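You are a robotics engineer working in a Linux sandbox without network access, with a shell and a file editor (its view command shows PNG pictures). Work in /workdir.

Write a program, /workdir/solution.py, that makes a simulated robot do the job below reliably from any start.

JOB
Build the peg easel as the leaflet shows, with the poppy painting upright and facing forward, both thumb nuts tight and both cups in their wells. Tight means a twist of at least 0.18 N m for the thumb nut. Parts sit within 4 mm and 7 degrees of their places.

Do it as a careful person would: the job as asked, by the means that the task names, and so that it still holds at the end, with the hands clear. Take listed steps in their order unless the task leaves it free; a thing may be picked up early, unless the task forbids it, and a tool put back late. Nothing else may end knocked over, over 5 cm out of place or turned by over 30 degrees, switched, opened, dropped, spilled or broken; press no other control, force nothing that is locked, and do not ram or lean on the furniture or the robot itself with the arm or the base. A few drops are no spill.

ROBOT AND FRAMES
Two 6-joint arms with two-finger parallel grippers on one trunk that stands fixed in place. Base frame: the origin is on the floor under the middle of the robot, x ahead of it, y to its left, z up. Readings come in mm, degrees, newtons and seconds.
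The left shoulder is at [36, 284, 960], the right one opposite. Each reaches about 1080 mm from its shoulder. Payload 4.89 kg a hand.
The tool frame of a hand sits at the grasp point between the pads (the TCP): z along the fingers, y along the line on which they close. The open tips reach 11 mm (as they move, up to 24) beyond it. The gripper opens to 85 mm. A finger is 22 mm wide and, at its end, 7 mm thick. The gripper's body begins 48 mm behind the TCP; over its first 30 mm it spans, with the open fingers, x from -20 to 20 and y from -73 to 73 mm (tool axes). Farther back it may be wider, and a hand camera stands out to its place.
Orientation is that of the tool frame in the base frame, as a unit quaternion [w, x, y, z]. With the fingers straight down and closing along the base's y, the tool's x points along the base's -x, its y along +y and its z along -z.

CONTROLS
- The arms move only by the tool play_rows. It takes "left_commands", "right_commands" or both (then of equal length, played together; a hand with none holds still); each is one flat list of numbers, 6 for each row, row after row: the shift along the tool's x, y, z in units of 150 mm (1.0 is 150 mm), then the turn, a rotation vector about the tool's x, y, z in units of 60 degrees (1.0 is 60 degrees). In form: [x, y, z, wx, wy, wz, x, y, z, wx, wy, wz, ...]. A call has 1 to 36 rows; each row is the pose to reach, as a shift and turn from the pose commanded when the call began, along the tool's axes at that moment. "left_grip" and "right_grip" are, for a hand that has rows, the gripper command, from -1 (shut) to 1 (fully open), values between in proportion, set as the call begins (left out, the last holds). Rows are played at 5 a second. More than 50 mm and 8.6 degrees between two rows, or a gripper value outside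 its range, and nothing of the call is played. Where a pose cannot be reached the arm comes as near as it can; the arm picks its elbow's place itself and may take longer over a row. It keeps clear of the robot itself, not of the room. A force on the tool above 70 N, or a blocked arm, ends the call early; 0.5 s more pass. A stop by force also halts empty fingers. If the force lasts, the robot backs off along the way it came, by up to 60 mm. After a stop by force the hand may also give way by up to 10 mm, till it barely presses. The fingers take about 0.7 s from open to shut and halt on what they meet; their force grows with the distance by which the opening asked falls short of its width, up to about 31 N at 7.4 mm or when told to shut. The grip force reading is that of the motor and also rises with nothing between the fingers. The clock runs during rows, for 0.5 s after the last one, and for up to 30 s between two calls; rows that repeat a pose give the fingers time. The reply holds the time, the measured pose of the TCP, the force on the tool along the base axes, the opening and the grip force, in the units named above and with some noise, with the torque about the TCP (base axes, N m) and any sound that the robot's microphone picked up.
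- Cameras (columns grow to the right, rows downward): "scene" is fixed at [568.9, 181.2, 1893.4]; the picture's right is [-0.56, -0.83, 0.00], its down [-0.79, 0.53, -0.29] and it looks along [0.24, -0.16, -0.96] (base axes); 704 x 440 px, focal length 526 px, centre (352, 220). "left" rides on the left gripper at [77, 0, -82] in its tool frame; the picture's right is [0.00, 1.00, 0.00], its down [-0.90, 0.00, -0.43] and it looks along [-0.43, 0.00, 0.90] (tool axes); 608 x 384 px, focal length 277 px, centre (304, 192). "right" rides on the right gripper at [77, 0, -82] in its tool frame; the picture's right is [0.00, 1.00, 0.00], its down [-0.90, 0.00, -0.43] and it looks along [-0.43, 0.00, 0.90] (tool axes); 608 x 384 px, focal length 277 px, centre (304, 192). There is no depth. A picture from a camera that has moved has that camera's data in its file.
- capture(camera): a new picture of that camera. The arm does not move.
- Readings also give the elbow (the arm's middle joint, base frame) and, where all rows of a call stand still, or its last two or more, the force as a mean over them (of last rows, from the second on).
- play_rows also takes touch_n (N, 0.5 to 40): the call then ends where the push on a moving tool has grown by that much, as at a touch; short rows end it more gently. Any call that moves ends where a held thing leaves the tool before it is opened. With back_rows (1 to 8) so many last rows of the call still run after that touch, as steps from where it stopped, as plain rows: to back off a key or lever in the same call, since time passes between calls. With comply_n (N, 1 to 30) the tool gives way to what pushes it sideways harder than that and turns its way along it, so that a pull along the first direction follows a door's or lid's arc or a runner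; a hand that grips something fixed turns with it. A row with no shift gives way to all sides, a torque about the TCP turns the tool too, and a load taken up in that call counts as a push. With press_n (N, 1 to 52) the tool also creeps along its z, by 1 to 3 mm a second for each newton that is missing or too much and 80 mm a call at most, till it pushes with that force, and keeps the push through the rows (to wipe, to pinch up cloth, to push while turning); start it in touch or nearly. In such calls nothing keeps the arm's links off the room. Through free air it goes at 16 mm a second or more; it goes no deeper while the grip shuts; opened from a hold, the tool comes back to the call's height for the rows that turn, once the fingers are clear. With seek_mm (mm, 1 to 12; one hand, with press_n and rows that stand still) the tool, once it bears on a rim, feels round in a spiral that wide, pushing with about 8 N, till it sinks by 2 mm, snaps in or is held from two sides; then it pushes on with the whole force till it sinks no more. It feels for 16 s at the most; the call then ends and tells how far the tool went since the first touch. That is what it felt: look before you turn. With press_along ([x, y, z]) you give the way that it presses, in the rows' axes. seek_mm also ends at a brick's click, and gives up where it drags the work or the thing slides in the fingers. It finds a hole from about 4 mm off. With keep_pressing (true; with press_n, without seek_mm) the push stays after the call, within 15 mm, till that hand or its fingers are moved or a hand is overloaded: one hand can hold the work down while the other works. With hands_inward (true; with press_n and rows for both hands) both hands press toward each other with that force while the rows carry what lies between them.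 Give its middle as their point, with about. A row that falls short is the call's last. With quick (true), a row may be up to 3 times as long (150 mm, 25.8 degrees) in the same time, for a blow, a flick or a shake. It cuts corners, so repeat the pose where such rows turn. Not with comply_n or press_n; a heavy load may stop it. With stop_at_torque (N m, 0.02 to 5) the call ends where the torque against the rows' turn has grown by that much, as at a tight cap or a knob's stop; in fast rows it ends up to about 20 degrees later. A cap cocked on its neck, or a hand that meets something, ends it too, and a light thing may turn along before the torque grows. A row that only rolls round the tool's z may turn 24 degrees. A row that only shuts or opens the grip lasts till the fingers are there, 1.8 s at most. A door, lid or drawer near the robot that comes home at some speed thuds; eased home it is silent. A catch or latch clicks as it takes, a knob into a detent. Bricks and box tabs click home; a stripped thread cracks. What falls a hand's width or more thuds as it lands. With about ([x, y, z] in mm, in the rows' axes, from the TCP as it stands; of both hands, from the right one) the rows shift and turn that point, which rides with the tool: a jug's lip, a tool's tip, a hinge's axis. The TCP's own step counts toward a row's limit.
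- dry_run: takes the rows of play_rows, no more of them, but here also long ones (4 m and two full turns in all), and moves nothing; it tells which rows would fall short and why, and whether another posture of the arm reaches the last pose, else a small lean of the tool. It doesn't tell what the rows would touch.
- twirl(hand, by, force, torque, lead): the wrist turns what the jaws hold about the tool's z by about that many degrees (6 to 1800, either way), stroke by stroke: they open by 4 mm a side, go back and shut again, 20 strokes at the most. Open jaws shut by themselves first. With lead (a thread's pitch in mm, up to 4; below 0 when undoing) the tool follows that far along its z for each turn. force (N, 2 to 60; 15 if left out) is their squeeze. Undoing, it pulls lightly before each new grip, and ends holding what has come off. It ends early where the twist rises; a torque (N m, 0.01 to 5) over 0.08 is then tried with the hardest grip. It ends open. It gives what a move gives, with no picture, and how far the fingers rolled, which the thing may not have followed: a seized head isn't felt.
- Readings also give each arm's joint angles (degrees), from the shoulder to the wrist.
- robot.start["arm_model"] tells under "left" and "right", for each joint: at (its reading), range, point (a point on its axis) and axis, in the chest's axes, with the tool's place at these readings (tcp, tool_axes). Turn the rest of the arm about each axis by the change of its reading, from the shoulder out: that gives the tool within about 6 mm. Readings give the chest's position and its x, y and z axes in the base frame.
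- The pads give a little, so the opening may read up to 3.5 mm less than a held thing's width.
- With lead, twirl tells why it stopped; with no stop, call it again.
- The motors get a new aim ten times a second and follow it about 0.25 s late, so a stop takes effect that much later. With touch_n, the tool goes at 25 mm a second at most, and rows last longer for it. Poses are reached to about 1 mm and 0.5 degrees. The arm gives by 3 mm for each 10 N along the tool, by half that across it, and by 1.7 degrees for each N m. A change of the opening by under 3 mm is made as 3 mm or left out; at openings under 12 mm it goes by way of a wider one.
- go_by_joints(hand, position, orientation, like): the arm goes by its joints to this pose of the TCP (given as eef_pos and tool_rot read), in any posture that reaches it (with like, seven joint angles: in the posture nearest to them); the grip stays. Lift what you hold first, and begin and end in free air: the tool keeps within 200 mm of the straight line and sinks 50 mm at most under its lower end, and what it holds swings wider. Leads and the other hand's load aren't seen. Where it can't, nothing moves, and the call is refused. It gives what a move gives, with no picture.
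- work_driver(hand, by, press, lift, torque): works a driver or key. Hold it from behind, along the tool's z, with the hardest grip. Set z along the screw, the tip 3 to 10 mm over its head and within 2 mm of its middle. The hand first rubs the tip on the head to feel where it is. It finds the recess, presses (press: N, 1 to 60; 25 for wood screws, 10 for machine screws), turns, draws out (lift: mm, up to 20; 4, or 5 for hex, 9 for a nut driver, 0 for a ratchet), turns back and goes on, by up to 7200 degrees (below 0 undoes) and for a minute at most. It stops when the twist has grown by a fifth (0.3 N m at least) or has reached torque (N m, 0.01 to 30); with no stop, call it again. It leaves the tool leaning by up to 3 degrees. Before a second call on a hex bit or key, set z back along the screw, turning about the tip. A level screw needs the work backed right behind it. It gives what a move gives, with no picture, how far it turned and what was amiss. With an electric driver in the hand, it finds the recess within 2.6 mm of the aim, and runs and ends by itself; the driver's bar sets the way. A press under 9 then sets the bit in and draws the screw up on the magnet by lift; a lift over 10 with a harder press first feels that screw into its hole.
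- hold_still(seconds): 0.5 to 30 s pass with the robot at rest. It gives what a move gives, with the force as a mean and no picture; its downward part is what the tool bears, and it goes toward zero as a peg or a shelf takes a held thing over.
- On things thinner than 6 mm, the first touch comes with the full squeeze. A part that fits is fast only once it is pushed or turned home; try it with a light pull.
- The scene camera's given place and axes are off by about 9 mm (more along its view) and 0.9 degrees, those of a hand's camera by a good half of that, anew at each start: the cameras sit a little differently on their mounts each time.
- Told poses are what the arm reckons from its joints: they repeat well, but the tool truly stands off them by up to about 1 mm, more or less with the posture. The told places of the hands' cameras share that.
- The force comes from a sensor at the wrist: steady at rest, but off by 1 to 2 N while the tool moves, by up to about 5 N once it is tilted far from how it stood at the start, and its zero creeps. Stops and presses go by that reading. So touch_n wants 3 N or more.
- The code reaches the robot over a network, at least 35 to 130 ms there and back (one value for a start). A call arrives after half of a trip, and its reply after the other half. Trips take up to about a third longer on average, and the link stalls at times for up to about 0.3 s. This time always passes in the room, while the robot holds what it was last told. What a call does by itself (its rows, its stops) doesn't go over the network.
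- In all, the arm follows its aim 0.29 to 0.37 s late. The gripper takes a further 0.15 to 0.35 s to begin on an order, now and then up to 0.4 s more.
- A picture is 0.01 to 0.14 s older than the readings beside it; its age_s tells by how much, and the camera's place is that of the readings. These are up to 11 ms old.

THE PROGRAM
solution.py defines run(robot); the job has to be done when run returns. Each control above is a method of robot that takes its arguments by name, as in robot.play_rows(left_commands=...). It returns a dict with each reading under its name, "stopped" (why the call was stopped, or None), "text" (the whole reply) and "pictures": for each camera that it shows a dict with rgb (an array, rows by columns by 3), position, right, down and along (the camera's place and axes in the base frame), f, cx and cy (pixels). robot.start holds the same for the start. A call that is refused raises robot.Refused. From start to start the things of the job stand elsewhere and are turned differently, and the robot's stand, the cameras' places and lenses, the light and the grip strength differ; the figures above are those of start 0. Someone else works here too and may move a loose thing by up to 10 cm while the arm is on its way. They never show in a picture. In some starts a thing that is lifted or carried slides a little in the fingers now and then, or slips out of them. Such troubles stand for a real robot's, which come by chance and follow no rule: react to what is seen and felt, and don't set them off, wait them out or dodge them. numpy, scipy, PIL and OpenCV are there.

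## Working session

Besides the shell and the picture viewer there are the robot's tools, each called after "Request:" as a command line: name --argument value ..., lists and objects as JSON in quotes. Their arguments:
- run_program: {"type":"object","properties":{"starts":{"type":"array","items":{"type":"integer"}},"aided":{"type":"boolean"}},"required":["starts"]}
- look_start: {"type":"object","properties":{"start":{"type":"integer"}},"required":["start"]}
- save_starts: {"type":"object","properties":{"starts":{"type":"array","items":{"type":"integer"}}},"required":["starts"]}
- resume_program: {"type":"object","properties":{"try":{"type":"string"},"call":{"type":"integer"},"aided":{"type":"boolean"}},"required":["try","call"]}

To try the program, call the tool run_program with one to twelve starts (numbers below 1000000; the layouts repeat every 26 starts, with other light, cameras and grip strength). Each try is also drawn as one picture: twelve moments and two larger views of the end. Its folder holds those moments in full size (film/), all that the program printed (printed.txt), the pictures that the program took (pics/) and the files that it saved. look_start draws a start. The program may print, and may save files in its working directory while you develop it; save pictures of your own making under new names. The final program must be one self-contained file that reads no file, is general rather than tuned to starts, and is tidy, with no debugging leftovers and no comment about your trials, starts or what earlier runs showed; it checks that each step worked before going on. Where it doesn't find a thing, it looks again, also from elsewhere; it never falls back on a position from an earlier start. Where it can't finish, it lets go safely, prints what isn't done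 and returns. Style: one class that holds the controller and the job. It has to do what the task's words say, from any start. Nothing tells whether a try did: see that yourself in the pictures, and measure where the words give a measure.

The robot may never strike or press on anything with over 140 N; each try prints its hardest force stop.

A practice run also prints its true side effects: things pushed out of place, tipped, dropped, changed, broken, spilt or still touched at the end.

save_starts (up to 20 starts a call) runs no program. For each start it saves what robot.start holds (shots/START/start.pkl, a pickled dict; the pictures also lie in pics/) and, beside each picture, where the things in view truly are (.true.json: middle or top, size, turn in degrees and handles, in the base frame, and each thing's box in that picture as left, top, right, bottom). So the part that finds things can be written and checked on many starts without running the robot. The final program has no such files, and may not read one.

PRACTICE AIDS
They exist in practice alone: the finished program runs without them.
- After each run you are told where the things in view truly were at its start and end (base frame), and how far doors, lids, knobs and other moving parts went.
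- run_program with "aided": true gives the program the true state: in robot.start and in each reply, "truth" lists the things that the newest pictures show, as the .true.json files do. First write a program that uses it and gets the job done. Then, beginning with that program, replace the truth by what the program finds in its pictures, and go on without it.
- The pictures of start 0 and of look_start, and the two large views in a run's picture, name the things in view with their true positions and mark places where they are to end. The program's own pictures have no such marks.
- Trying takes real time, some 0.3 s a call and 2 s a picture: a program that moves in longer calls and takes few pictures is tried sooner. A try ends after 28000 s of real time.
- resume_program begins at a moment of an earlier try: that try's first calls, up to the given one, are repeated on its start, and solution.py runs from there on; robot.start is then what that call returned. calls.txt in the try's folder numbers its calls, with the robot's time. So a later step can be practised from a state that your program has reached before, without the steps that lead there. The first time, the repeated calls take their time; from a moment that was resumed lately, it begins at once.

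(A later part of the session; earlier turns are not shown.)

```bash
cd /workdir && cat src/40_find.py src/50_look.py
```

```text
    # ------------------------------------------------------------ finding things

    def new_thing(self, model, pose):
        return Record(model=model, pose=pose, grip=None, seat=None)

    def all_of(self, model):
        return [thing for thing in self.things if thing.model is model]

    def middle(self, thing):
        return carry(self.where(thing), thing.model.middle)

    def from_above(self, picture, name, grid, height):
        """A layer of a picture as seen from straight above at this height, and how well it is seen."""
        lens = self.lens(picture)
        points = np.dstack([*grid, np.full(grid[0].shape, height)])
        pixels, depth = project(picture, lens, points)
        size = np.array(picture.rgb.shape[1::-1])
        u, v = np.int32(np.clip(pixels, 0, size - 1)).transpose(2, 0, 1)
        known = (depth > 30) & ((pixels > 2) & (pixels < size - 3)).all(-1) & (self.layer(picture, "fingers")[v, u] == 0)
        weight = known * np.clip((lens[2, 3] - height) / length(points - lens[:3, 3]) - 0.45, 0, 0.4)
        return sample(cv2.GaussianBlur(self.layer(picture, name), (0, 0), 0.8), pixels), np.float32(weight)

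    def grid(self, window, cell):
        (x0, y0), (x1, y1) = window
        return np.meshgrid(np.arange(x0, x1, cell), np.arange(y0, y1, cell), indexing="ij")

    def slopes_from_above(self, pictures, colour, grid, height):
        """The mean direction of the edges at a height; doubled angles for colours of no fixed contrast."""
        total, weights = 0, 0.15
        for picture in pictures:
            image, weight = self.from_above(picture, colour, grid, height)
            slope = np.gradient(cv2.GaussianBlur(image, (0, 0), 0.7))
            slope = slope[0] + 1j * slope[1]
            if colour == "metal":
                slope = np.gradient(slope)
                slope = 4 * (1j * slope[1] + slope[0]) * -1
                slope = slope * (cv2.Laplacian(cv2.GaussianBlur(image, (0, 0), 1.0), cv2.CV_32F) < 0)
            slope /= np.abs(slope) + 10
            total = total + {"metal": slope, "canvas": slope ** 2}.get(colour, -slope) * weight
            weights = weights + weight
        return np.complex64(total / weights)

    def outline_guesses(self, model, rest, pictures, window, count):
        """Poses at which a model's outline from above suits the pictures."""
        cell = 2.0 if model.round else 3.0
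        pad = int(model.radius / cell) + 3
        grid = self.grid(np.array(window) + [[-pad * cell], [pad * cell]], cell)
        points, _, out, kinds = outline(model, carry(inverse(rest), [0, 0, 9000]), 1e5)
        points, out = carry(rest, points), unit(out @ rest[:3, :3].T * [1, 1, 0])
        keep = (kinds > 0) & (length(out) > 0.5) & (points[:, 2] > 3)
        keep &= (kinds == 2) | (np.arange(len(kinds)) % 3 == 0) | model.round
        if model is CUP and (kinds == 2).any():
            keep = kinds == 2
        spots, normals = (a[keep, 0] + 1j * a[keep, 1] for a in (points, out))
        floor = self.table.height + (0 if model is BASE or model is BOARD else 4)
        levels = floor + 8 * np.round(points[keep, 2] / 8 + 0.01)
        slopes = {level: self.slopes_from_above(pictures, model.colour, grid, level) for level in set(levels)}
        rows, columns = np.array(grid[0].shape) - 2 * pad
        power = 2 if model.colour in ("metal", "canvas") else 1
        found = []
        for yaw in range(0, 360, 3 if not model.round else 360 if abs(rest[2, 2]) > 0.99 else 15):
            rotation = np.exp(1j * np.radians(yaw))
            score = np.zeros((rows, columns), np.complex64)
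            for spot, normal, level in zip(spots * rotation / cell, (normals * rotation) ** -power, levels):
                i, j = round(spot.real) + pad, round(spot.imag) + pad
                score += slopes[level][i:i + rows, j:j + columns] * np.complex64(normal)
            score = np.ascontiguousarray(score.real)
            cells = np.argwhere(score >= cv2.dilate(score, np.ones((7, 7), np.uint8)))
            for i, j in cells[np.argsort(-score[tuple(cells.T)])[:4 * count]]:
                found.append((score[i, j], grid[0][i + pad, j + pad], grid[1][i + pad, j + pad], yaw))
        chosen = []
        for _, x, y, yaw in sorted(found, reverse=True)[:60 * count]:
            pose = shift(x, y, floor) @ turn("z", yaw) @ rest
            same = [c for c in chosen if length(carry(c, model.middle) - carry(pose, model.middle)) < 15]
            if len(chosen) < count and len(same) < 3 and all(apart(pose, c)[1] > 50 for c in same):
                if not self.crowded(self.new_thing(model, pose)):
                    chosen.append(pose)
        return chosen

    def rays(self, pictures, thing):
        """For each picture, its eye, points around a thing and how much of the thing's colour shows there."""
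        model = thing.model
        disc = np.indices((27, 27, 1)).reshape(3, -1).T / 13 - [1, 1, 0]
        disc = disc[length(disc) <= 1] * (model.radius + 5)
        rays = []
        for picture in pictures:
            lens, middle = self.lens(picture), carry(self.pose_in(picture, thing), model.middle)
            points = carry(frame(middle, middle - lens[:3, 3], lens[:3, 1]), disc)
            points = points[self.in_sight(picture, points, thing, border=1)]
            if len(points) > 40 and length(middle - lens[:3, 3]) < 460:
                tints = sample(self.layer(picture, model.colour), project(picture, lens, points[None])[0])[0]
                rays.append((picture, lens[:3, 3], points, np.clip(tints, 0, 1)))
        return rays

    def overlap(self, rays, thing):
        """How well a thing's silhouettes and its colour cover each other, from 0 to 1."""
        eyes, ends, tints = [np.zeros((0, 3))], [np.zeros((0, 3))], [[]]
        for picture, eye, points, tint in rays:
            back = inverse(self.pose_in(picture, thing))
            eyes.append(np.tile(carry(back, eye), (len(points), 1)))
            ends.append(carry(back, 2 * points - eye))
            tints.append(tint)
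        eyes, ends, tints = (np.concatenate(part) for part in (eyes, ends, tints))
        covered = np.any([hidden(ends, eyes, place, half + 0.5, True) for place, half in thing.model.rods], axis=0)
        return (covered * tints).sum() / (np.maximum(covered, tints).sum() + 10)

    def spot_guesses(self, model, pictures, window, count):
        """Poses at which a small coloured part covers spots of its colour."""
        grid, votes = self.grid(window, 3.0), []
        heights = self.table.height + np.array([12, 33])
        for height in heights:
            views = [self.from_above(picture, model.colour, grid, height) for picture in pictures]
            vote = sum(image * weight for image, weight in views) / (0.2 + sum(weight for _, weight in views))
            votes.append(cv2.GaussianBlur(vote, (0, 0), 1.8))
        score = np.max(votes, axis=0)
        cells = np.argwhere((score >= cv2.dilate(score, np.ones((15, 15), np.uint8))) & (score > 0.06))
        axes = [turn("z", a) @ turn("y", b) for b, step in ((0, 360), (180, 360), (90, 20), (45, 30), (135, 45))
                for a in range(0, 360, step)]
        heart = np.average([place[:3, 3] for place, _ in model.rods], 0, [h[0] ** 1.3 * h[2] for _, h in model.rods])
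        poses = []
        for i, j in cells[np.argsort(-score[tuple(cells.T)])[:count]]:
            centre = np.array([grid[0][i, j], grid[1][i, j], heights[np.argmax([vote[i, j] for vote in votes])]])
            for _ in range(3):
                lines = [(tint @ points / tint.sum(), eye, tint.sum()) for _, eye, points, tint
                         in self.rays(pictures, self.new_thing(model, shift(*centre - model.middle))) if tint.sum() > 5]
                across = [weight * (np.eye(3) - np.outer(*[unit(spot - eye)] * 2)) for spot, eye, weight in lines]
                centre = centre + np.linalg.solve(sum(across) + np.eye(3), sum(
                    (a @ (line[0] - centre) for a, line in zip(across, lines)), np.zeros(3)))
            rays = self.rays(pictures, self.new_thing(model, shift(*centre - model.middle)))
            tries = [self.new_thing(model, shift(*centre) @ axis @ shift(*-heart)) for axis in axes]
            for thing in sorted(tries, key=lambda t: -self.overlap(rays, t))[:4]:
                best = self.overlap(rays, thing)
                for size in np.linspace(1, 0.2, 60 if best > 0.3 else 0):
                    step = twist(self.random.normal(size=6) * size * [1.5, 1.5, 1.5, 8, 8, 0])
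                    other = self.new_thing(model, thing.pose @ shift(*model.middle) @ step @ shift(*-model.middle))
                    share = self.overlap(rays, other)
                    if share > best:
                        best, thing = share, other
                if best > 0.3:
                    poses.append(thing.pose)
        return poses

    def crowded(self, thing):
        """Whether a thing would lie inside another one."""
        points = carry(thing.pose, 0.8 * thing.model.cloud + 0.2 * thing.model.middle)
        others = [t for t in self.things if t is not thing and (t.model is BOARD) == (thing.model is BOARD)]
        if any(t.model is thing.model and length(self.middle(t) - self.middle(thing)) < 13 for t in others):
            return True
        depth = np.min([distances(points, self.where(t) @ place, half, is_rod)
                        for t in others for place, half, is_rod in t.model.solids] + [np.ones(len(points))], axis=0)
        return (depth < 0).mean() > 0.3 or depth.min() < -6

    def colours_at(self, pictures, thing, points):
        """The colours of those points of a thing that the pictures show."""
        colours = [np.zeros((0, 3))]
        for picture in pictures:
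            pose, lens = self.pose_in(picture, thing), self.lens(picture)
            world = carry(pose, points)
            seen = self.in_sight(picture, world, thing)
            seen &= ~np.any([hidden(points, carry(inverse(pose), lens[:3, 3]), *s) for s in thing.model.solids], axis=0)
            if seen.any():
                colours.append(sample(self.layer(picture, "colours"), project(picture, lens, world[None, seen])[0])[0])
        return np.vstack(colours)

    def likeness(self, pictures, thing):
        """How well the pictures bear out a thing's pose, from 0 to 1, by its edges and its colours."""
        model = thing.model
        share = self.agreement(pictures, thing)[0]
        if model is PAINTING:
            meadow, sky = ([[x, -8, z] for x in range(-75, 76, 15) for z in zs] for zs in ((25, 35), (90, 110)))
            meadow, sky = (self.colours_at(pictures, thing, np.array(p, float)) @ w
                           for p, w in ((meadow, [0, 1, -1.35]), (sky, [-1.04, 0, 1])))
            return share * (1 + (np.r_[meadow, sky] > 0).sum()) / (1 + len(meadow) + len(sky))
        if model is CUP:
            r, g, b = self.colours_at(pictures, thing, ring(10, 8)[0] + 30 * UP).T + 4
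            return share * min(((r < 1.3 * b).sum() + 0.5) / (0.6 * len(r) + 1), 1)
        if model.round:
            return 0.4 * share + 0.6 * self.overlap(self.rays(pictures, thing), thing)
        return share

    def settle(self, pictures, thing, rough=False):
        """Fits the pose of a thing that rests somewhere, and tells its likeness."""
        lean = 20 if thing.model.round else 0.05 if thing.model is BASE or thing.model is BOARD else 3
        rise = 0.5 if thing.model is BASE or thing.model is BOARD else 4
        self.fit(pictures, [self.freedom(thing, [6, 6, rise, lean, lean, max(lean, 4)])],
                 (5, 4, 3, 2, 1.5) if rough else (3, 2, 1.5), slack=5 if rough else 0)
        return self.likeness(pictures, thing)

    def search(self, model, pictures, window, rests, count=5):
        """Candidates for things of a model, with their likeness, the best first."""
        if model.colour in ("red", "brass"):
            poses = self.spot_guesses(model, pictures, window, count)
        else:
            poses = [pose for rest in rests for pose in self.outline_guesses(model, rest, pictures, window, count)]
        things = [self.new_thing(model, pose) for pose in poses]
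        found = [(self.settle(pictures, thing, rough=model.colour not in ("red", "brass")), thing) for thing in things]
        lowest = [carry(thing.pose, model.cloud)[:, 2].min() - self.table.height for _, thing in found]
        return sorted((f for f, low in zip(found, lowest) if low > -4), key=lambda f: -f[0])

    # ------------------------------------------------------------ looking

    def survey(self, jitter):
        """Pictures of the whole table from both hands."""
        views = [(800, 440, 330, -10, 8), (840, 280, 300, -80, 5), (830, 40, 320, -70, -12),
                 (810, 60, 320, 0, 0), (820, 90, 290, 100, 8), (800, 300, 320, 70, 12)]
        pictures = []
        for side, sign in SIDES.items():
            if self.held[side]:
                continue
            self.park(OTHER[side])
            for view in views:
                x, y, distance, yaw, pitch = view + jitter * self.random.normal(size=5) * [30, 40, 15, 15, 5]
                pose = turn("z", yaw * sign) @ turn("y", pitch) @ DOWN
                pose = shift(*[x, y * sign, self.table.height] - carry(pose @ LENS, [0, -36, distance + 10])) @ pose
                if self.route(side, pose):
                    self.travel(side, pose, gap=85)
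                    pictures.append(self.capture(side))
        return pictures

    def calibrate(self, pictures, things, reaches, slack=0):
        """Fits how the cameras sit on the hands together with the poses of things."""
        unknowns = [self.unknown(self.mount, side, [5, 5, 6, 0.6, 0.6, 0.6]) for side in SIDES]
        for thing in things:
            flat = thing.model is BASE or thing.model is BOARD
            unknowns.append(self.freedom(thing, [10, 10, 0.05, 0.05, 0.05, 5] if flat else [3, 3, 2, 2, 2, 2]))
        self.fit(pictures, unknowns, reaches, slack)

    def take_stock(self):
        """Finds the table's edge and every part, looking again from other places for what is missing."""
        window, pictures = ((600, -560), (1060, 600)), []
        for attempt in range(3):
            pictures += self.survey(jitter=attempt > 0)
            for pose in self.outline_guesses(BASE, BASE.rests[0], pictures, window, 3) if not self.base else ():
                base, self.mount = self.new_thing(BASE, pose), {side: EYE for side in SIDES}
                self.calibrate(pictures, [base], (4, 4, 3, 2, 1.5, 1.5), slack=14)
                if self.likeness(pictures, base) > BASE.enough:
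                    self.base, self.things = base, [base]
                    break
            for model, count in STOCK if self.base else ():
                if len(self.all_of(model)) < count:
                    rests = model.rests if attempt or model is CUP else model.rests[:1]
                    for likeness, thing in self.search(model, pictures, window, rests, 3 + 2 * count):
                        if likeness > model.enough and len(self.all_of(model)) < count and not self.crowded(thing):
                            self.things.append(thing)
            missing = [model.name for model, count in STOCK if len(self.all_of(model)) < count]
            if not missing:
                break
        else:
            raise Setback("not found: " + ", ".join(missing))
        self.calibrate(pictures, [t for t in self.things if t.model.colour in ("wood", "board")], (2, 1.5))
        self.things.append(self.new_thing(RACK, self.all_of(PAINTING)[0].pose))
        boards = np.mean([board.pose[0, 3] for board in self.all_of(BOARD)])
        grid = self.grid(((boards - 290, -500), (boards - 165, 500)), 2.0)
        edges = self.slopes_from_above(pictures, "canvas", grid, self.table.height).real.mean(1)
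        self.table.near, self.table.far = grid[0][np.argmax(edges), 0], boards + 170

    def vantage(self, side, points, distance, slants, taken=(), without=None):
        """A tool pose within easy reach that shows the points well, from another side than the eyes taken."""
        centre, other = points.mean(0), self.other_arm(side)
        balls = self.body(OTHER[side], self.aim[OTHER[side]], self.gap(OTHER[side]))
        things = [(t.model, self.where(t)) for t in self.things if t is not without]
        poses, costs = [], []
        for slant in slants:
            for azimuth in range(0, 360, 20):
                ray = shift(*centre) @ turn("z", azimuth) @ turn("y", 180 - slant)
                eye = carry(ray, [0, 0, -distance])
                cost = 5 * (1 - self.unblocked(eye, points, balls, things).mean())
                cost += sum(max(0, 1 - angle(eye - centre, before - centre) / 60) for before in taken) * 4
                for roll in range(0, 360, 30):
                    poses.append(ray @ turn("z", roll) @ shift(0, 0.12 * distance, -distance) @ inverse(LENS))
                    costs.append(cost)
        joints, spare = self.solve_joints(side, poses)
        effort = length((joints - self.solve_joints(side, self.aim[side])[0]) * [1, 1, 0.6, 0.6, 0.6, 0.3])
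        order = [k for k in np.argsort(costs + effort / 80) if spare[k] > 10]
        clear = (poses[k] for k in order if self.free_room(side, poses[k], other, 85) > 14)
        return next((pose for pose in islice(clear, 6) if self.route(side, pose)), None)

    def look_at(self, side, points, distance, count, slants=(20, 35), without=None):
        """Up to count pictures of the points from different sides."""
        pictures = []
        for _ in range(count):
            taken = [picture.told[:3, 3] for picture in pictures]
            pose = self.vantage(side, points, distance, slants, taken, without)
            if pose is None and self.park(OTHER[side]):
                pose = self.vantage(side, points, distance, slants, taken, without)
            if pose is not None:
                self.travel(side, pose, gap=85)
                pictures.append(self.capture(side))
        return pictures

    def loose(self):
        return [t for t in self.things if t.seat is None and t.model.grasps
                and not any(t is held for held in self.held.values())]

    def is_gone(self, pictures, thing):
        """Whether the pictures show a thing's place well, and the thing is not there."""
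        shown = sum(self.in_sight(p, carry(thing.pose, thing.model.cloud), thing).mean() for p in pictures
                    if length(p.told[:3, 3] - self.middle(thing)) < 380)
        if shown < 1.3 or self.likeness(pictures, thing) > 0.8 * thing.model.enough:
            return False
        before = thing.pose
        if self.settle(pictures, thing, rough=True) > thing.model.enough:
            return False
        thing.pose = before
        return True

    def find_again(self, thing):
        """Looks for a thing that is not where it was: first around that place, then all over the table."""
        model, centre = thing.model, np.r_[self.middle(thing)[:2], self.table.height + 10]
        family = self.family(thing)
        free = [side for side in SIDES if not self.held[side]]
        side = max(free, key=lambda s: SIDES[s] * centre[1])
        around = centre + np.vstack([ring(70, 8)[0], ring(130, 8)[0]])
        pictures = []
        for reach in (150, 1000, 1000):
            if reach < 1000:
                pictures += self.look_at(side, around, 330 if len(family) == 1 else 470, 3, (10, 25), thing)
            else:
                pictures += self.survey(jitter=len(pictures) > 3)
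            window = np.clip([centre[:2] - reach, centre[:2] + reach], [self.table.near, -620], [self.table.far + 90, 620])
            everything, self.things = self.things, [t for t in self.things if not any(t is f for f in family)]
            found = [t for likeness, t in self.search(model, pictures, window, model.rests)
                     if likeness > model.enough and not self.crowded(t)]
            self.things = everything
            if found:
                thing.pose = found[0].pose
                return
        raise Setback(f"the {model.name} cannot be found")

    def inspect(self, thing, side):
        """Measures a loose thing from close by, and follows up whatever is seen to have been moved."""
        model = thing.model
        for _ in range(3):
            pictures = self.look_at(side, carry(thing.pose, model.cloud[::3]), 165 + 0.7 * model.radius,
                                    3 if model.round else 2, without=thing)
            others = [t for t in self.loose() if t is not thing and self.is_gone(pictures, t)]
            best = self.settle(pictures, thing, rough=True)
            if model.round and best < 0.8:
                window = self.middle(thing)[:2] + [[-30, -30], [30, 30]]
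                everything, self.things = self.things, [t for t in self.things if t is not thing]
                for likeness, other in self.search(model, pictures, window, model.rests, 2):
                    if likeness > best and not self.crowded(other):
                        best, thing.pose = likeness, other.pose
                self.things = everything
            for other in others + [thing] * int(best < model.enough):
                self.find_again(other)
            if best >= model.enough and not others:
                return pictures
        raise Setback(f"the {model.name} cannot be made out")
```

```bash
cd /workdir && cat src/60_plan.py src/70_hand.py src/80_job.py
```

```text
    # ------------------------------------------------------------ choosing grasps

    def strain(self, side, poses, gap, without=(), load=None):
        """The cost of the tool passing through poses: low with room and reach to spare, infinite without."""
        joints, spare = self.solve_joints(side, poses)
        if spare.min() < 3 or np.abs(np.diff(joints, axis=0)).max() > 60:
            return np.inf
        least = 40.0
        for pose in poses:
            balls = self.body(side, pose, gap, load)
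            balls[:, 3] += 4 * (balls[:, 3] > 12)
            least = min(least, self.room(balls, without, ground=6))
            if least < 1.2:
                return np.inf
        return 8 / least + 20 / (spare.min() + 5) + np.abs(joints[:, 5]).max() / 400

    def pick_options(self, side, thing, pose):
        """For each grasp that can take the thing at pose: its cost, the thing's pose as a twin, and the opening."""
        options, family = {}, self.family(thing)
        for index, grasp in enumerate(thing.model.grasps):
            tools = [(pose @ twin, pose @ twin @ grasp.pose) for twin in thing.model.twins]
            tools = [pair for pair in tools if pair[1][2, 2] < -0.5 and abs(pair[1][2, 1]) < 0.8]
            for place, tool in tools:
                path = [tool, tool @ shift(z=-20), tool @ shift(z=-60), shift(z=40) @ tool]
                for margin, extra in ((14, 0.0), (7, 1.0)):
                    cost = extra + 2 * (1 + tool[2, 2]) + 2 * abs(tool[2, 1]) + grasp.cost
                    if cost < options.get(index, [np.inf])[0]:
                        cost += self.strain(side, path, grasp.width + margin, family[:1])
                        if cost < options.get(index, [np.inf])[0]:
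                            options[index] = (cost, place, grasp.width + margin)
        return options

    def seat_of(self, task, twin, height=0.0):
        """A part's pose on the base, height mm short of its seat, as the uprights that take it really stand."""
        pose = shift(*-height * task.way) @ task.seat @ twin
        hosts = [t for t in self.all_of(UPRIGHT) if t.seat is not None and np.sign(t.seat[0, 3]) in task.hosts]
        if not hosts:
            return pose
        top = UPRIGHT.cloud[UPRIGHT.cloud[:, 2] > 170]
        meant, real = (np.vstack([carry(getattr(t, key), top) for t in hosts]) for key in ("meant", "seat"))
        rotation = Rotation.align_vectors(real - real.mean(0), meant - meant.mean(0))[0]
        return shift(*real.mean(0)) @ spin(rotation.as_rotvec(degrees=True)) @ shift(*-meant.mean(0)) @ pose

    def approach(self, task, twin, grip, height):
        """The tool pose that holds a part height mm short of its seat."""
        return self.base.pose @ self.seat_of(task, twin, height) @ inverse(grip)

    def stop_short(self, task, grip, width):
        """How far from its seat a part has to stay while the fingertips hold it."""
        if task.model is not PEG:
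            return 0.0
        corners = carry(inverse(grip), [[x, 0, tip(width)] for x in (-11, 11)])
        return max(0.0, 2 - corners[:, 2].min())

    def seat_option(self, side, thing, task, grip, width):
        """The cost of mounting a part that is held with this grip, and the twin of its seat that is easiest."""
        short = self.stop_short(task, grip, width)
        heights = np.linspace(short, task.entry + 25, 3 + int(task.entry / 40))
        best = (np.inf, None)
        if short > 13 or task.model is NUT and angle(grip[:3, 2], -UP) > 8:
            return best
        for twin in task.model.twins:
            path = [self.approach(task, twin, grip, height) for height in heights]
            if path[0][2, 2] < 0.1:
                cost = self.strain(side, [path[0] @ shift(z=-45)] + path, width + 10, [thing])
                best = min(best, (cost, twin), key=lambda option: option[0])
        return best

    def seat_costs(self, thing, task):
        return {side: [self.seat_option(side, thing, task, inverse(grasp.pose), grasp.width)[0]
                       for grasp in thing.model.grasps] for side in SIDES}

    def choose(self, thing, pose, follow_costs):
        """The cheapest way to take a thing at pose, given what each grasp costs afterwards; None if there is none."""
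        plans = [Record(cost=cost + follow_costs[side][index], side=side, grasp=thing.model.grasps[index], pose=place,
                        opening=opening)
                 for side in SIDES if min(follow_costs[side]) < np.inf
                 for index, (cost, place, opening) in self.pick_options(side, thing, pose).items()]
        return min((plan for plan in plans if plan.cost < np.inf), key=lambda plan: plan.cost, default=None)

    def free_places(self, thing):
        """Poses in which a thing would lie flat and clear of everything else, the roomiest first."""
        model, places = thing.model, []
        for x, y in np.dstack(self.grid(((self.table.near + 45, -480), (self.table.near + 300, 480)), 30)).reshape(-1, 2):
            for yaw in range(0, 360, 360 if model is NUT or model is CUP else 45):
                pose = shift(x, y, self.table.height) @ turn("z", yaw) @ model.rests[0]
                points = carry(pose, model.cloud[::2]) * [1, 1, 0] + (self.table.height + 3) * UP
                over = np.min([np.max(np.abs(carry(inverse(board.pose), points)[:, :2]) - [150, 130], axis=1)
                               for board in self.all_of(BOARD)], axis=0)
                if points[:, 0].min() > self.table.near + 25 and (over.min() > 6 or over.max() < -6):
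                    pose = shift(z=BOARD_THICKNESS * (over.max() < 0)) @ pose
                    points = carry(pose, model.cloud[::2])
                    room = self.room(np.c_[points, 0 * points[:, 0]] + [0, 0, 4, 0], [thing], ground=10)
                    if room > 12:
                        places.append((length([x - self.table.near - 100, 0.3 * y]) / 10 - room, len(places), pose))
        return [place[2] for place in sorted(places)]

    def choose_detour(self, thing, seat_costs):
        """A way to take a thing and a place to lay it from which it can be mounted; None if there is none."""
        now = {side: self.pick_options(side, thing, thing.pose) for side in SIDES}
        for place in self.free_places(thing)[:60] if any(now.values()) else ():
            there = {side: self.pick_options(side, thing, place) if now[side] else {} for side in SIDES}
            costs = {side: [there[side].get(k, [np.inf])[0] for k in range(len(thing.model.grasps))] for side in SIDES}
            if any(set(now[side]) & set(there[side]) for side in SIDES) and self.choose(thing, place, seat_costs):
                plan = self.choose(thing, thing.pose, costs)
                plan.place = next(option[1] for k, option in there[plan.side].items()
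                                  if thing.model.grasps[k] is plan.grasp)
                return plan
        return None

    def choose_carry(self, goal):
        """A hand, a grasp and a low way by which the base gets to goal; None if there is none."""
        base, plans = self.base, []
        family = self.family(base)
        points = carry(inverse(base.pose), self.cloud(base))
        rotation = untwist(inverse(base.pose) @ goal)[5]
        ways = []
        for yaw in (rotation, rotation - 360 * np.sign(rotation))[:1 + (abs(rotation) > 150)]:
            for lift, early in product((14, 28, 48), (1, 0.5, 2)):
                steps = np.linspace(0, 1, 6 + int(abs(yaw) / 8))
                way = [shift(*(goal - base.pose)[:3, 3] * t ** early + lift * UP) @ base.pose @ turn("z", yaw * t)
                       for t in steps]
                if min(self.room(np.c_[carry(pose, points), 0 * points[:, 0]], family) for pose in way) > 6:
                    ways.append(way + [goal])
                    break
        for side, way in product(SIDES, ways):
            for index, (cost, _, opening) in self.pick_options(side, base, base.pose).items():
                grasp = BASE.grasps[index]
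                path = [pose @ grasp.pose for pose in way] + [goal @ grasp.pose @ shift(z=-60)]
                start, base.pose = base.pose, goal
                cost += self.strain(side, path[-3:], opening, family[:1])
                base.pose = start
                cost += self.strain(side, path, opening, family)
                plans.append(Record(cost=cost, side=side, grasp=grasp, pose=base.pose, opening=opening, way=way))
        return min((plan for plan in plans if plan.cost < np.inf), key=lambda plan: plan.cost, default=None)

    # ------------------------------------------------------------ taking and setting down

    def still_holds(self, side):
        return bool(self.held[side]) and -6 < self.gap(side) - self.held[side].width < 4

    def measure_grip(self, side):
        """Fits how a thing sits in the fingers to a picture of the hand's own camera."""
        thing = self.held[side]
        if not self.still_holds(side):
            raise Setback(f"the {thing.model.name} has left the fingers")
        pictures, start, tries = [self.capture(side)], thing.grip, []
        for attempt in range(12):
            slide = twist(self.random.normal(size=6) * [3, 0, 3, 0, 6, 0] * (attempt > 0))
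            thing.grip = shift(z=12) @ slide @ shift(z=-12) @ start
            self.fit(pictures, [self.freedom(thing, [3, 0.4, 3, 0.7, 5, 0.7])], (6, 4, 3, 2, 1.5), slack=8)
            tries.append((self.likeness(pictures, thing), attempt, thing.grip))
            if tries[-1][0] > thing.model.enough:
                break
        likeness, _, thing.grip = max(tries)
        thing.pose = self.aim[side] @ thing.grip
        return likeness

    def grasp(self, thing, plan, pictures):
        """Closes the fingers on a loose thing, after a last look that it is still there."""
        side, grasp = plan.side, plan.grasp
        thing.pose = plan.pose
        self.travel(side, thing.pose @ grasp.pose @ shift(z=-60), gap=plan.opening)
        picture = self.capture(side)
        self.settle(pictures + [picture], thing)
        if self.likeness([picture], thing) < 0.6 * thing.model.enough:
            raise Setback(f"the {thing.model.name} is no longer where it was")
        tool = thing.pose @ grasp.pose
        self.line(side, tool @ shift(z=-26))
        if self.line(side, tool, step=5, touch_n=6) and apart(self.tool(side), tool)[0] > 2.5:
            self.line(side, tool @ shift(z=-60))
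            raise Setback(f"the fingers met something on their way to the {thing.model.name}")
        self.set_gap(side, 0)
        thing.grip, thing.width, self.held[side] = inverse(grasp.pose), grasp.width, thing
        if not self.still_holds(side):
            self.let_go(side, plan.opening)
            raise Setback(f"the fingers missed the {thing.model.name}")

    def take(self, thing, plan, pictures):
        self.grasp(thing, plan, pictures)
        self.line(plan.side, shift(z=40) @ self.aim[plan.side], step=12)
        self.measure_grip(plan.side)

    def let_go(self, side, opening=None):
        """Opens the fingers and draws them back."""
        thing, self.held[side] = self.held[side], None
        self.play(side, [self.aim[side]] * 5, min(opening or thing.width + 12, 85))
        for back in (50, 30):
            if self.solve_joints(side, self.aim[side] @ shift(z=-back))[1] > 0:
                self.line(side, self.aim[side] @ shift(z=-back), step=12)
                break

    def set_down(self, side, place):
        """Lowers what a hand holds onto place till it touches, and lets go."""
        thing = self.held[side]
        self.line(side, shift(z=6) @ place @ inverse(thing.grip), step=12)
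        self.line(side, shift(z=-3) @ place @ inverse(thing.grip), step=2, touch_n=4)
        self.let_go(side)
        thing.pose = place

    def move_base(self, goal):
        """Lifts the base a little and carries it to goal."""
        base = self.base
        for _ in range(5):
            side = max(SIDES, key=lambda s: SIDES[s] * (self.middle(base)[1] - 1))
            pictures = self.inspect(base, side)
            distance, turned = apart(base.pose, goal)
            if distance < 10 and turned < 4:
                return
            plan = self.choose_carry(goal)
            if plan is None:
                raise Setback("the base cannot be carried to its place")
            self.park(OTHER[plan.side])
            self.grasp(base, plan, pictures)
            for pose in plan.way[:1]:
                self.line(plan.side, pose @ plan.grasp.pose, step=8)
            if self.play(plan.side, [pose @ plan.grasp.pose for pose in plan.way[1:-1]]):
                raise Setback("the base was stopped on its way")
            self.set_down(plan.side, goal)
        raise Setback("the base does not stay at its place")

    def fetch(self, task):
        """Takes a part for task in a grasp that can mount it, laying it down anew first if need be; gives the hand."""
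        for _ in range(4):
            things = [t for t in self.loose() if t.model is task.model]
            costs = self.seat_costs(things[0], task)
            plans = [self.choose(t, t.pose, costs) for t in things]
            thing, plan = min(zip(things, plans), key=lambda pair: pair[1].cost if pair[1] else np.inf)
            pictures = self.inspect(thing, plan.side if plan else "left" if self.middle(thing)[1] > 0 else "right")
            costs = self.seat_costs(thing, task)
            plan = self.choose(thing, thing.pose, costs)
            if plan:
                self.take(thing, plan, pictures)
                return plan.side
            plan = self.choose_detour(thing, costs)
            if plan is None:
                raise Setback(f"no grasp can take the {thing.model.name}")
            self.take(thing, plan, pictures)
            self.travel(plan.side, shift(z=40) @ plan.place @ inverse(thing.grip))
            self.measure_grip(plan.side)
            self.set_down(plan.side, plan.place)
        raise Setback(f"the {task.model.name} cannot be brought into a fit grasp")

    # ------------------------------------------------------------ mounting

    def fit_easel(self, pictures, side=None):
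        """Fits the base, its uprights and the part in the hand of side to pictures; the first picture sets the frame."""
        unknowns = [self.freedom(self.base, [3, 3, 0.7, 0.2, 0.2, 1.5])]
        unknowns += [self.unknown(vars(p), "error", [1.2, 1.2, 1.2, 0.15, 0.15, 0.15]) for p in pictures[1:]]
        unknowns += [self.freedom(t, [0.1, 0.1, 0.7, 0.4, 0.4, 0.3], t.seat @ shift(z=SOCKET_DEPTH / 2))
                     for t in self.all_of(UPRIGHT) if t.seat is not None]
        if side:
            unknowns.append(self.freedom(self.held[side], [2, 0.4, 2, 0.7, 3, 0.7]))
        self.fit(pictures, unknowns, (5, 3, 2, 1.5, 1.2))

    def watch(self, side, task, twin):
        """Brings the free hand's camera to where it sees a held part meet its place."""
        thing, other = self.held[side], OTHER[side]
        aim, self.aim[side] = self.aim[side], self.approach(task, twin, thing.grip, task.entry + 4)
        thing.pose = self.aim[side] @ thing.grip
        place = self.base.pose @ self.seat_of(task, twin, task.entry + 2)
        points = np.vstack([carry(place, ring(15, 8)[0] + mouth) for mouth in task.mouths])
        pose = self.vantage(other, points, 190 + 30 * len(task.mouths), (45, 60, 72), [carry(self.aim[side], LENS[:3, 3])])
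        self.aim[side], thing.pose = aim, aim @ thing.grip
        if pose is not None:
            self.travel(other, pose, gap=85)
        return pose is not None

    def align(self, side, task, twin, height, watched):
        """Brings a held part height mm short of its seat, by what the cameras show of both.

        The joints lag a little behind their aims, so the tool always arrives the way it is to go on.
        """
        thing = self.held[side]
        for attempt in range(6):
            heights = height + np.array([8, 8, 6, 4, 2, 0])
            self.line(side, self.approach(task, twin, thing.grip, heights[0]), step=10)
            self.play(side, [self.approach(task, twin, thing.grip, h) for h in heights])
            if not self.still_holds(side):
                raise Setback(f"the {thing.model.name} has left the fingers")
            pictures = [self.capture(s) for s in (side, OTHER[side])[:1 + watched]]
            self.fit_easel(pictures, side)
            goal = self.base.pose @ self.seat_of(task, twin, height)
            misses = np.cross(carry(goal, task.mouths) - carry(thing.pose, task.mouths), self.base.pose[:3, :3] @ task.way)
            if length(misses).max() < task.play + 0.08 * attempt and apart(goal, thing.pose)[1] < 0.8:
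                break

    def height_left(self, side, task, twin):
        """How far a held part still is from its seat."""
        goal = self.base.pose @ self.seat_of(task, twin)
        mouth = task.mouths.mean(0)
        return (carry(goal, mouth) - carry(self.tool(side) @ self.held[side].grip, mouth)) @ self.base.pose[:3, :3] @ task.way

    def advance(self, side, task, twin, height, force, step=3):
        """Moves a held part straight on till it is height mm short of its seat or meets this force."""
        way = self.base.pose[:3, :3] @ task.way * (self.height_left(side, task, twin) - height)
        return self.line(side, shift(*way) @ self.aim[side], step=step, touch_n=force)

    def press(self, side, task, force, **options):
        along = self.aim[side][:3, :3].T @ self.base.pose[:3, :3] @ task.way
        self.play(side, [self.aim[side]] * 4, press_n=force, press_along=along.tolist(), **options)

    def bring(self, task):
        """Fetches a part and lines it up just short of its place; gives the hand and the twin of the seat."""
        side = self.fetch(task)
        thing = self.held[side]
        cost, twin = self.seat_option(side, thing, task, thing.grip, thing.width)
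        if cost == np.inf:
            raise Setback(f"the {thing.model.name} sits badly in the fingers")
        watched = self.watch(side, task, twin)
        self.travel(side, self.approach(task, twin, thing.grip, task.entry + 25))
        self.measure_grip(side)
        self.align(side, task, twin, task.entry + 4, watched)
        return side, twin

    def leave(self, side, task, twin, height=0.0):
        thing = self.held[side]
        self.let_go(side, thing.width + 10)
        thing.meant, thing.seat = task.seat @ twin, self.seat_of(task, twin, height)

    # ------------------------------------------------------------ the job

    def task(self, model, seat, entry, mouths=((0, 0, 0),), hosts=(), way=-MAST[:3, 2]):
        """A part's seat on the base, how far before it the part's mouths are first guided, by which uprights and which way."""
        return Record(model=model, seat=seat, entry=entry, mouths=np.array(mouths, float), hosts=hosts, way=way, play=0.4)

    def front_tasks(self):
        feet = {sign: MAST @ shift(60 * sign, 0, -SOCKET_DEPTH) for sign in (1, -1)}
        return ([self.task(UPRIGHT, foot, SOCKET_DEPTH) for foot in feet.values()]
                + [self.task(PEG, foot @ shift(0, -8, 56) @ turn("x", 90), 26, [(0, 0, -26)], [sign], MAST[:3, 1])
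                   for sign, foot in feet.items()])

    def top_tasks(self):
        feet, both = MAST @ shift(z=-SOCKET_DEPTH), (-1, 1)
        holes, ends = [(-60, 11, 0), (60, 11, 0)], [(-60, 0, 0), (60, 0, 0)]
        return ([self.task(LEDGE, feet @ shift(0, -11, 64), 206, holes, both),
                 self.task(PAINTING, feet @ shift(0, -17, 84), 15, ends, both),
                 self.task(HOLDER, feet @ shift(0, -11, 205), 65, holes, both),
                 self.task(RAIL, feet @ shift(z=239), 31, ends, both)]
                + [self.task(NUT, feet @ shift(60 * sign, 0, 255), 15, hosts=[sign]) for sign in both]
                + [self.task(CUP, shift(45 * sign, -78.5, 20), 10, way=-UP) for sign in both])

    def stand(self, yaw):
        """Where the base is worked on: between the boards, as near to the table's edge as is safe."""
        middle = np.mean([board.pose[1, 3] for board in self.all_of(BOARD)])
        return shift(self.table.near + 118, middle, self.table.height) @ turn("z", yaw)
```

```bash
cd /workdir && cat dev/build.sh dev/trace.py dev/t1.py dev/t2.py dev/lib.py dev/truth.py tmp/c.py tmp/d.py; ls runs runs/010_start0 runs/008_start0 | head -120
```

```text
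#!/bin/bash
# build.sh [dev files...] : joins src pieces into solution.py
cd /workdir; cat src/*.py "$@" > solution.py; python3 -m py_compile solution.py && wc -l solution.py


# ======== development tracer
import pickle, time, os, traceback
np.set_printoptions(precision=2, suppress=True, linewidth=200)
COUNT = [0, 0]
KEEP = []
def log(*a): print(f"[{COUNT[0]}]", *a, flush=True)
_call = EaselBuilder.call
def call(self, control, **k):
    COUNT[0] += 1
    r = _call(self, control, **k)
    if control == 'capture': COUNT[1] += 1
    extra = {a: (np.round(v, 2).tolist() if not isinstance(v, (str, bool)) else v) for a, v in k.items() if 'commands' not in a and a != 'camera'}
    side = 'left' if 'left_commands' in k or k.get('hand') == 'left' else 'right'
    sound = [l for l in r['text'].split('\n') if 'sound' in l.lower() or 'heard' in l.lower()]
    if control != 'capture' and control != 'hold_still' and (r.get('stopped') or sound or any('grip' not in a for a in extra) or extra.get(side + '_grip') == -1):
        log('   ', side[0], control if control != 'play_rows' else '', extra, 'pos', np.array(self.reading[side + '_eef_pos']), 'F', np.array(self.reading[side + '_force']), 'T', np.array(self.reading[side + '_torque']),
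            'gap', self.reading[side + '_finger_gap'], (r.get('stopped') or '').replace('the force on the tool changed by as much as was asked','TOUCH').split('; the commanded')[0][:250], *sound, *([r['text'].split('\n')[0][:400]] if 'seek_mm' in k or control == 'twirl' else []))
    return r
EaselBuilder.call = call
def wrap(name, before=None, after=None):
    f = getattr(EaselBuilder, name)
    def g(self, *a, **k):
        if before: before(self, *a, **k)
        try: r = f(self, *a, **k)
        except Setback as e:
            if not getattr(e, 'told', 0): e.told = 1; log('SETBACK in', name, ':', e)
            raise
        if after: after(self, r, *a, **k)
        return r
    setattr(EaselBuilder, name, g)
def overlay(b, p, things, scale=2):
    o = cv2.resize(p.rgb, None, fx=scale, fy=scale, interpolation=cv2.INTER_CUBIC)
    for t in things:
        m = b.match(p, t, 2.5)
        if m:
            for u, n, f, w in zip(m.pixels, m.normals, m.offsets, m.weights):
                cv2.circle(o, tuple(np.int32((u - n * f + .5) * scale)), 1, (0, 0, 255) if abs(f) < 1 and w > .3 else (255, 0, 255), -1)
    return o
def snap(b, pics, things, tag):
    if pics: cv2.imwrite(f'o{COUNT[0]:04d}_{tag}.jpg', np.hstack([overlay(b, p, things) for p in pics[:3]])[..., ::-1], [1, 85])
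def slim(pics): return [Record(**{**vars(p), 'layers': {}}) for p in pics]
def state(b): return {k: v for k, v in vars(b).items() if k != 'robot'}
ALL_MODELS = [BASE, UPRIGHT, LEDGE, HOLDER, RAIL, PAINTING, PEG, NUT, CUP, BLOCK, BOARD, RACK]
class Pk(pickle.Pickler):
    def persistent_id(self, o): return next((m.name for m in ALL_MODELS if m is o), None)
class Un(pickle.Unpickler):
    def persistent_load(self, n): return next(m for m in ALL_MODELS if m.name == n)
def checkpoint(b, tag, extra=None):
    with open(f'c{COUNT[0]:04d}_{tag}.pkl', 'wb') as f: Pk(f).dump((state(b), COUNT[0], extra))
def restore(b, path):
    st, COUNT[0], extra = Un(open(path, 'rb')).load(); vars(b).update(st); return extra
def yaw_of(T): return np.degrees(np.arctan2(T[1, 0], T[0, 0]))
def told(b, t): return f"{t.model.name} {b.middle(t)} yaw {yaw_of(b.where(t)):.1f} tilt {angle(b.where(t)[:3, 2], UP):.1f}"
wrap('take_stock', after=lambda b, r: (log('stock', b.table, [untwist(b.mount[s]) for s in SIDES]), checkpoint(b, 'stock')))
wrap('inspect', after=lambda b, r, t, s: (log('inspect', s, told(b, t), 'like', round(b.likeness(r, t), 2), len(r)), snap(b, r, [t], 'inspect_' + t.model.name)))
wrap('find_again', before=lambda b, t: log('FIND AGAIN', told(b, t)), after=lambda b, r, t: log('  found', told(b, t)))
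wrap('grasp', before=lambda b, t, p, pics: log('grasp', p.side, t.model.name, 'cost', round(p.cost, 1), 'open', p.opening, 'tip', carry(p.grasp.pose, [0, 0, tip(p.grasp.width)]), 'z', p.grasp.pose[:3, 2], 'x', p.grasp.pose[:3, 0], 'DETOUR' * hasattr(p, 'place')))
_cap = EaselBuilder.capture
def capture(self, side):
    p = _cap(self, side); KEEP.append(p); del KEEP[:-4]; return p
EaselBuilder.capture = capture
G0 = {}
wrap('measure_grip', before=lambda b, s: G0.update(g=b.held[s].grip), after=lambda b, r, s: (log('  grip', 'like', round(r, 2), 'change', untwist(shift(z=-12) @ b.held[s].grip @ inverse(G0['g']) @ shift(z=12))), snap(b, KEEP[-1:], [b.held[s]], 'grip')))
def fe0(b, pics, side=None):
    G0.update(g=b.held[side].grip if side else None, b=b.base.pose)
    if os.environ.get('X', KEEP_FITS): checkpoint(b, 'fit', (slim(pics), side))
def fe1(b, r, pics, side=None):
    ups = [t for t in b.all_of(UPRIGHT) if t.seat is not None]; h = [b.held[side]] if side else []
    log('  fit base', untwist(inverse(G0['b']) @ b.base.pose), 'grip', untwist(shift(z=-12) @ h[0].grip @ inverse(G0['g']) @ shift(z=12)) if side else '', 'like', np.array([[b.likeness([p], t) for p in pics] for t in [b.base] + h]).ravel(),
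        'tops', *[carry(inverse(t.meant) @ t.seat, [0, 0, 239]) - [0, 0, 239] for t in ups])
    snap(b, pics, b.family(b.base) + h, 'fit')
KEEP_FITS = True
wrap('fit_easel', fe0, fe1)
for n in ('travel', 'fetch', 'bring', 'move_base', 'align'): wrap(n)
def al1(b, r, side, task, twin, height, w):
    log('  aligned', untwist(inverse(b.base.pose @ b.seat_of(task, twin, height)) @ b.held[side].pose))
wrap('align', after=al1)
wrap('advance', after=lambda b, r, side, task, twin, *a, **k: log('  left', round(b.height_left(side, task, twin), 1)))
def run(robot):
    b=EaselBuilder(robot); restore(b,'/workdir/runs/008_start0/c0050_base.pkl')
    for task in b.front_tasks()[:3]:
        side,twin=b.bring(task); checkpoint(b,'brought',(side,twin))
        t=b.held[side]
        short=b.stop_short(task,t.grip,t.width); log('short',short)
        b.advance(side,task,twin,short or -3,8 if task.model is UPRIGHT else 3)
        if task.model is UPRIGHT: b.press(side,task,18)
        log('left',b.height_left(side,task,twin))
        b.leave(side,task,twin,short)
        P=[b.capture(side), b.capture(OTHER[side])]; b.fit_easel(P); checkpoint(b,'done')
def run(robot):
    b=EaselBuilder(robot); s='left'
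    b.line(s,shift(z=15)@b.aim[s]); b.call('hold_still',seconds=1); T0=b.tool(s); b.aim[s]=T0; out=[]
    def show(tag): out.append(f"{tag}: {untwist(inverse(b.aim[s])@b.tool(s))}")
    for k in range(2): b.call('hold_still',seconds=.5); show('hold')
    for k in range(3): b.play(s,[b.aim[s]]); show('zero')
    for d in ([.4,0,0],[.8,0,0],[1.2,0,0],[.8,0,0],[.4,0,0],[0,0,0],[0,.5,0],[0,1,0],[0,.5,0],[0,0,0],[0,-1,1],[2,1,-1],[0,0,0]):
        b.play(s,[T0@shift(*d)]); show(f'{d}'); b.call('hold_still',seconds=1); show('        then')
    print('\n'.join(out))
import pickle,sys,types,time,glob; sys.path.insert(0,'/workdir'); sys.path.insert(0,'/workdir/dev')
open('/workdir/tmp/all.py','w').write(''.join(open(f).read() for f in sorted(glob.glob('/workdir/src/*.py'))))
exec(compile(''.join(open(f).read() for f in sorted(glob.glob('/workdir/src/*.py'))),'/workdir/tmp/all.py','exec'),globals())
from mont import mont,save
from truth import truth
np.set_printoptions(precision=2,suppress=True,linewidth=170)
def builder(s): return EaselBuilder(types.SimpleNamespace(start=pickle.load(open(f'/workdir/shots/{s%26}/start.pkl','rb'))))
def draw(b,p,things,scale=2):
    o=cv2.resize(p.rgb,None,fx=scale,fy=scale,interpolation=cv2.INTER_CUBIC)
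    for t in things:
        m=b.match(p,t,2.5)
        if m:
            for u,n,f,w in zip(m.pixels,m.normals,m.offsets,m.weights):
                cv2.circle(o,tuple(np.int32((u-n*f+.5)*scale)),1,(0,0,255) if abs(f)<1 and w>.3 else (255,0,0),-1)
    return o
def yaw_of(T): return np.degrees(np.arctan2(T[1,0],T[0,0]))
NAMES={'base':'easel base','upright':'easel upright','ledge':'canvas ledge','holder':'top canvas holder','rail':'head rail','painting':'poppy field painting','peg':'easel peg','nut':'thumb nut','cup':'dipper cup'}
MODELS={m.name:m for m in (BASE,UPRIGHT,LEDGE,HOLDER,RAIL,PAINTING,PEG,NUT,CUP,BLOCK,BOARD,RACK)}
def err(s,t):
    c=carry(t.pose,t.model.middle); T=[q for q in truth(s%26) if q['name']==NAMES.get(t.model.name) or (t.model is BOARD and 'board' in q['name'])]
    if not T: return f'{c}'
    q=min(T,key=lambda q:length(c-q['centre']))
    return f"{c-q['centre']} yaw {yaw_of(t.pose):.1f}/{q['yaw']} tilt {angle(t.pose[:3,2],UP):.0f}/{q['tilt']}"
def crop(b,p,t,size=200,dots=True,centre=None,radius=None):
    pose=b.pose_in(p,t); c=carry(pose,t.model.middle) if centre is None else centre
    u,d=project(p,b.lens(p),c); r=(radius or t.model.radius*1.35)*p.f/max(d,1); k=size/(2*r)
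    if d<30 or not(0<u[0]<608 and 0<u[1]<384): return None
    M=np.array([[k,0,size/2-k*u[0]],[0,k,size/2-k*u[1]]]); o=cv2.warpAffine(p.rgb,M,(size,size),flags=cv2.INTER_CUBIC)
    m=b.match(p,t,2.5) if dots else None
    if m:
        for q,n,f,w in zip(m.pixels,m.normals,m.offsets,m.weights):
            cv2.circle(o,tuple(np.int32(np.round(M@np.r_[q-n*f,1]))),1,(0,0,255) if abs(f)<1 and w>.3 else (255,0,255),-1)
    return o
def world(s):
    b=builder(s); b.mount,T=pickle.load(open(f'/workdir/tmp/w{s}.pkl','rb')); b.things=[b.new_thing(MODELS[n],p) for n,p in T]; b.base=b.things[0]; return b
class Un(pickle.Unpickler):
    def persistent_load(self, n): return MODELS[n]
def load(path):
    import solution
    st,n,extra=Un(open(path,'rb')).load(); b=builder(0); vars(b).update(st); return b,extra
import json,pickle
def truth(s):
    out=[]
    for c in ['scene','left','right']:
        for t in json.load(open(f'/workdir/shots/{s}/pics/000_{c}.true.json'))['things']:
            if not any(o['name']==t['name'] and o['centre']==t['centre'] for o in out): out.append(t)
    return out
exec(open('/workdir/dev/lib.py').read())
def desc(p,t):
    if p is None: return None
    T=p.pose@p.grasp.pose; g=p.grasp.pose
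    return f"{p.side} cost {p.cost:.1f} open {p.opening} tip {carry(g,[0,0,tip(p.grasp.width)]).round()} z {g[:3,2].round(2)} x {g[:3,0].round(1)} slant {angle(T[:3,2],-UP):.0f}"
for s in map(int,sys.argv[1:]):
    b=world(s); xb=np.mean([t.pose[0,3] for t in b.all_of(BOARD)]); b.table.near={1:610,4:660,6:610,7:660,9:610,12:710}[s]; b.table.far=xb+170
    print('start',s)
    for yaw,tasks in ((-90,b.front_tasks()),(90,b.top_tasks())):
        t0=time.time(); p=b.choose_carry(b.stand(yaw)); print(' carry',yaw,desc(p,b.base),p and p.way[1][2,3],round(time.time()-t0,1)); b.base.pose=b.stand(yaw)
        for task in tasks:
            t0=time.time()
            t=[t for t in b.all_of(task.model) if t.seat is None][0]
            sc=b.seat_costs(t,task); p=b.choose(t,t.pose,sc)
            if p is None:
                p=b.choose_detour(t,sc); print('   detour',{k:int(np.isfinite(v).sum()) for k,v in sc.items()},p and p.place[:3,3],end='')
            print('  ',task.model.name,desc(p,t),round(time.time()-t0,1)); t.seat=task.seat
exec(open('/workdir/dev/lib.py').read())
b0,_=load('runs/008_start0/c0082_brought.pkl')
for n in (72,75,78,81):
    b,(P,side)=load(f'runs/008_start0/c00{n}_fit.pkl'); t=b.held[side]
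    for rep in range(2):
        b.fit_easel(P,side)
        rel=inverse(b.base.pose@MAST@shift(60))@t.pose; ref=inverse(b0.base.pose@MAST@shift(60))@P[0].tools[side]@b0.held[side].grip
        print(n,untwist(rel),untwist(rel)-untwist(ref))
# signed offsets of silhouettes
for p in P:
  for th in (t,b.base):
    m=b.match(p,th,2.5); w=m.weights>.5; d=length(carry(b.pose_in(p,th),m.points)-p.told[:3,3])
    print(th.model.name,[(k,int((w&(m.kinds==k)).sum()),int((m.kinds==k).sum()),np.round(np.median((m.offsets*d/277)[w&(m.kinds==k)]),2)) for k in (0,1,2) if (w&(m.kinds==k)).any()])
save('tmp/m.png',np.hstack([crop(b,p,t,900,centre=t.pose[:3,3]+[0,0,8],radius=55) for p in P]))
runs:
002_start1
004_start0
005_start0
006_start0
007_start1
007_start12
007_start4
007_start6
007_start7
007_start9
008_start0
009_start0
010_start0

runs/008_start0:
c0028_stock.pkl
c0050_base.pkl
c0072_fit.pkl
c0075_fit.pkl
c0078_fit.pkl
c0081_fit.pkl
c0082_brought.pkl
calls.txt
film
film.png
o0032_inspect_base.jpg
o0050_inspect_base.jpg
o0055_inspect_upright.jpg
o0064_grip.jpg
o0069_grip.jpg
o0072_fit.jpg
o0075_fit.jpg
o0078_fit.jpg
o0081_fit.jpg
pics
printed.txt
solution.py

runs/010_start0:
c0073_fit.pkl
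c0077_fit.pkl
c0081_brought.pkl
c0081_fit.pkl
c0087_done.pkl
c0087_fit.pkl
c0112_fit.pkl
c0116_brought.pkl
c0116_fit.pkl
c0122_done.pkl
c0122_fit.pkl
c0150_fit.pkl
c0154_fit.pkl
c0158_brought.pkl
c0158_fit.pkl
c0163_done.pkl
c0163_fit.pkl
calls.txt
film
film.png
o0055_inspect_upright.jpg
o0064_grip.jpg
o0069_grip.jpg
o0073_fit.jpg
o0077_fit.jpg
o0081_fit.jpg
o0087_fit.jpg
o0093_inspect_upright.jpg
o0102_grip.jpg
o0108_grip.jpg
o0112_fit.jpg
o0116_fit.jpg
o0122_fit.jpg
o0130_inspect_peg.jpg
o0139_grip.jpg
o0146_grip.jpg
o0150_fit.jpg
o0154_fit.jpg
o0158_fit.jpg
o0163_fit.jpg
pics
printed.txt
solution.py
```

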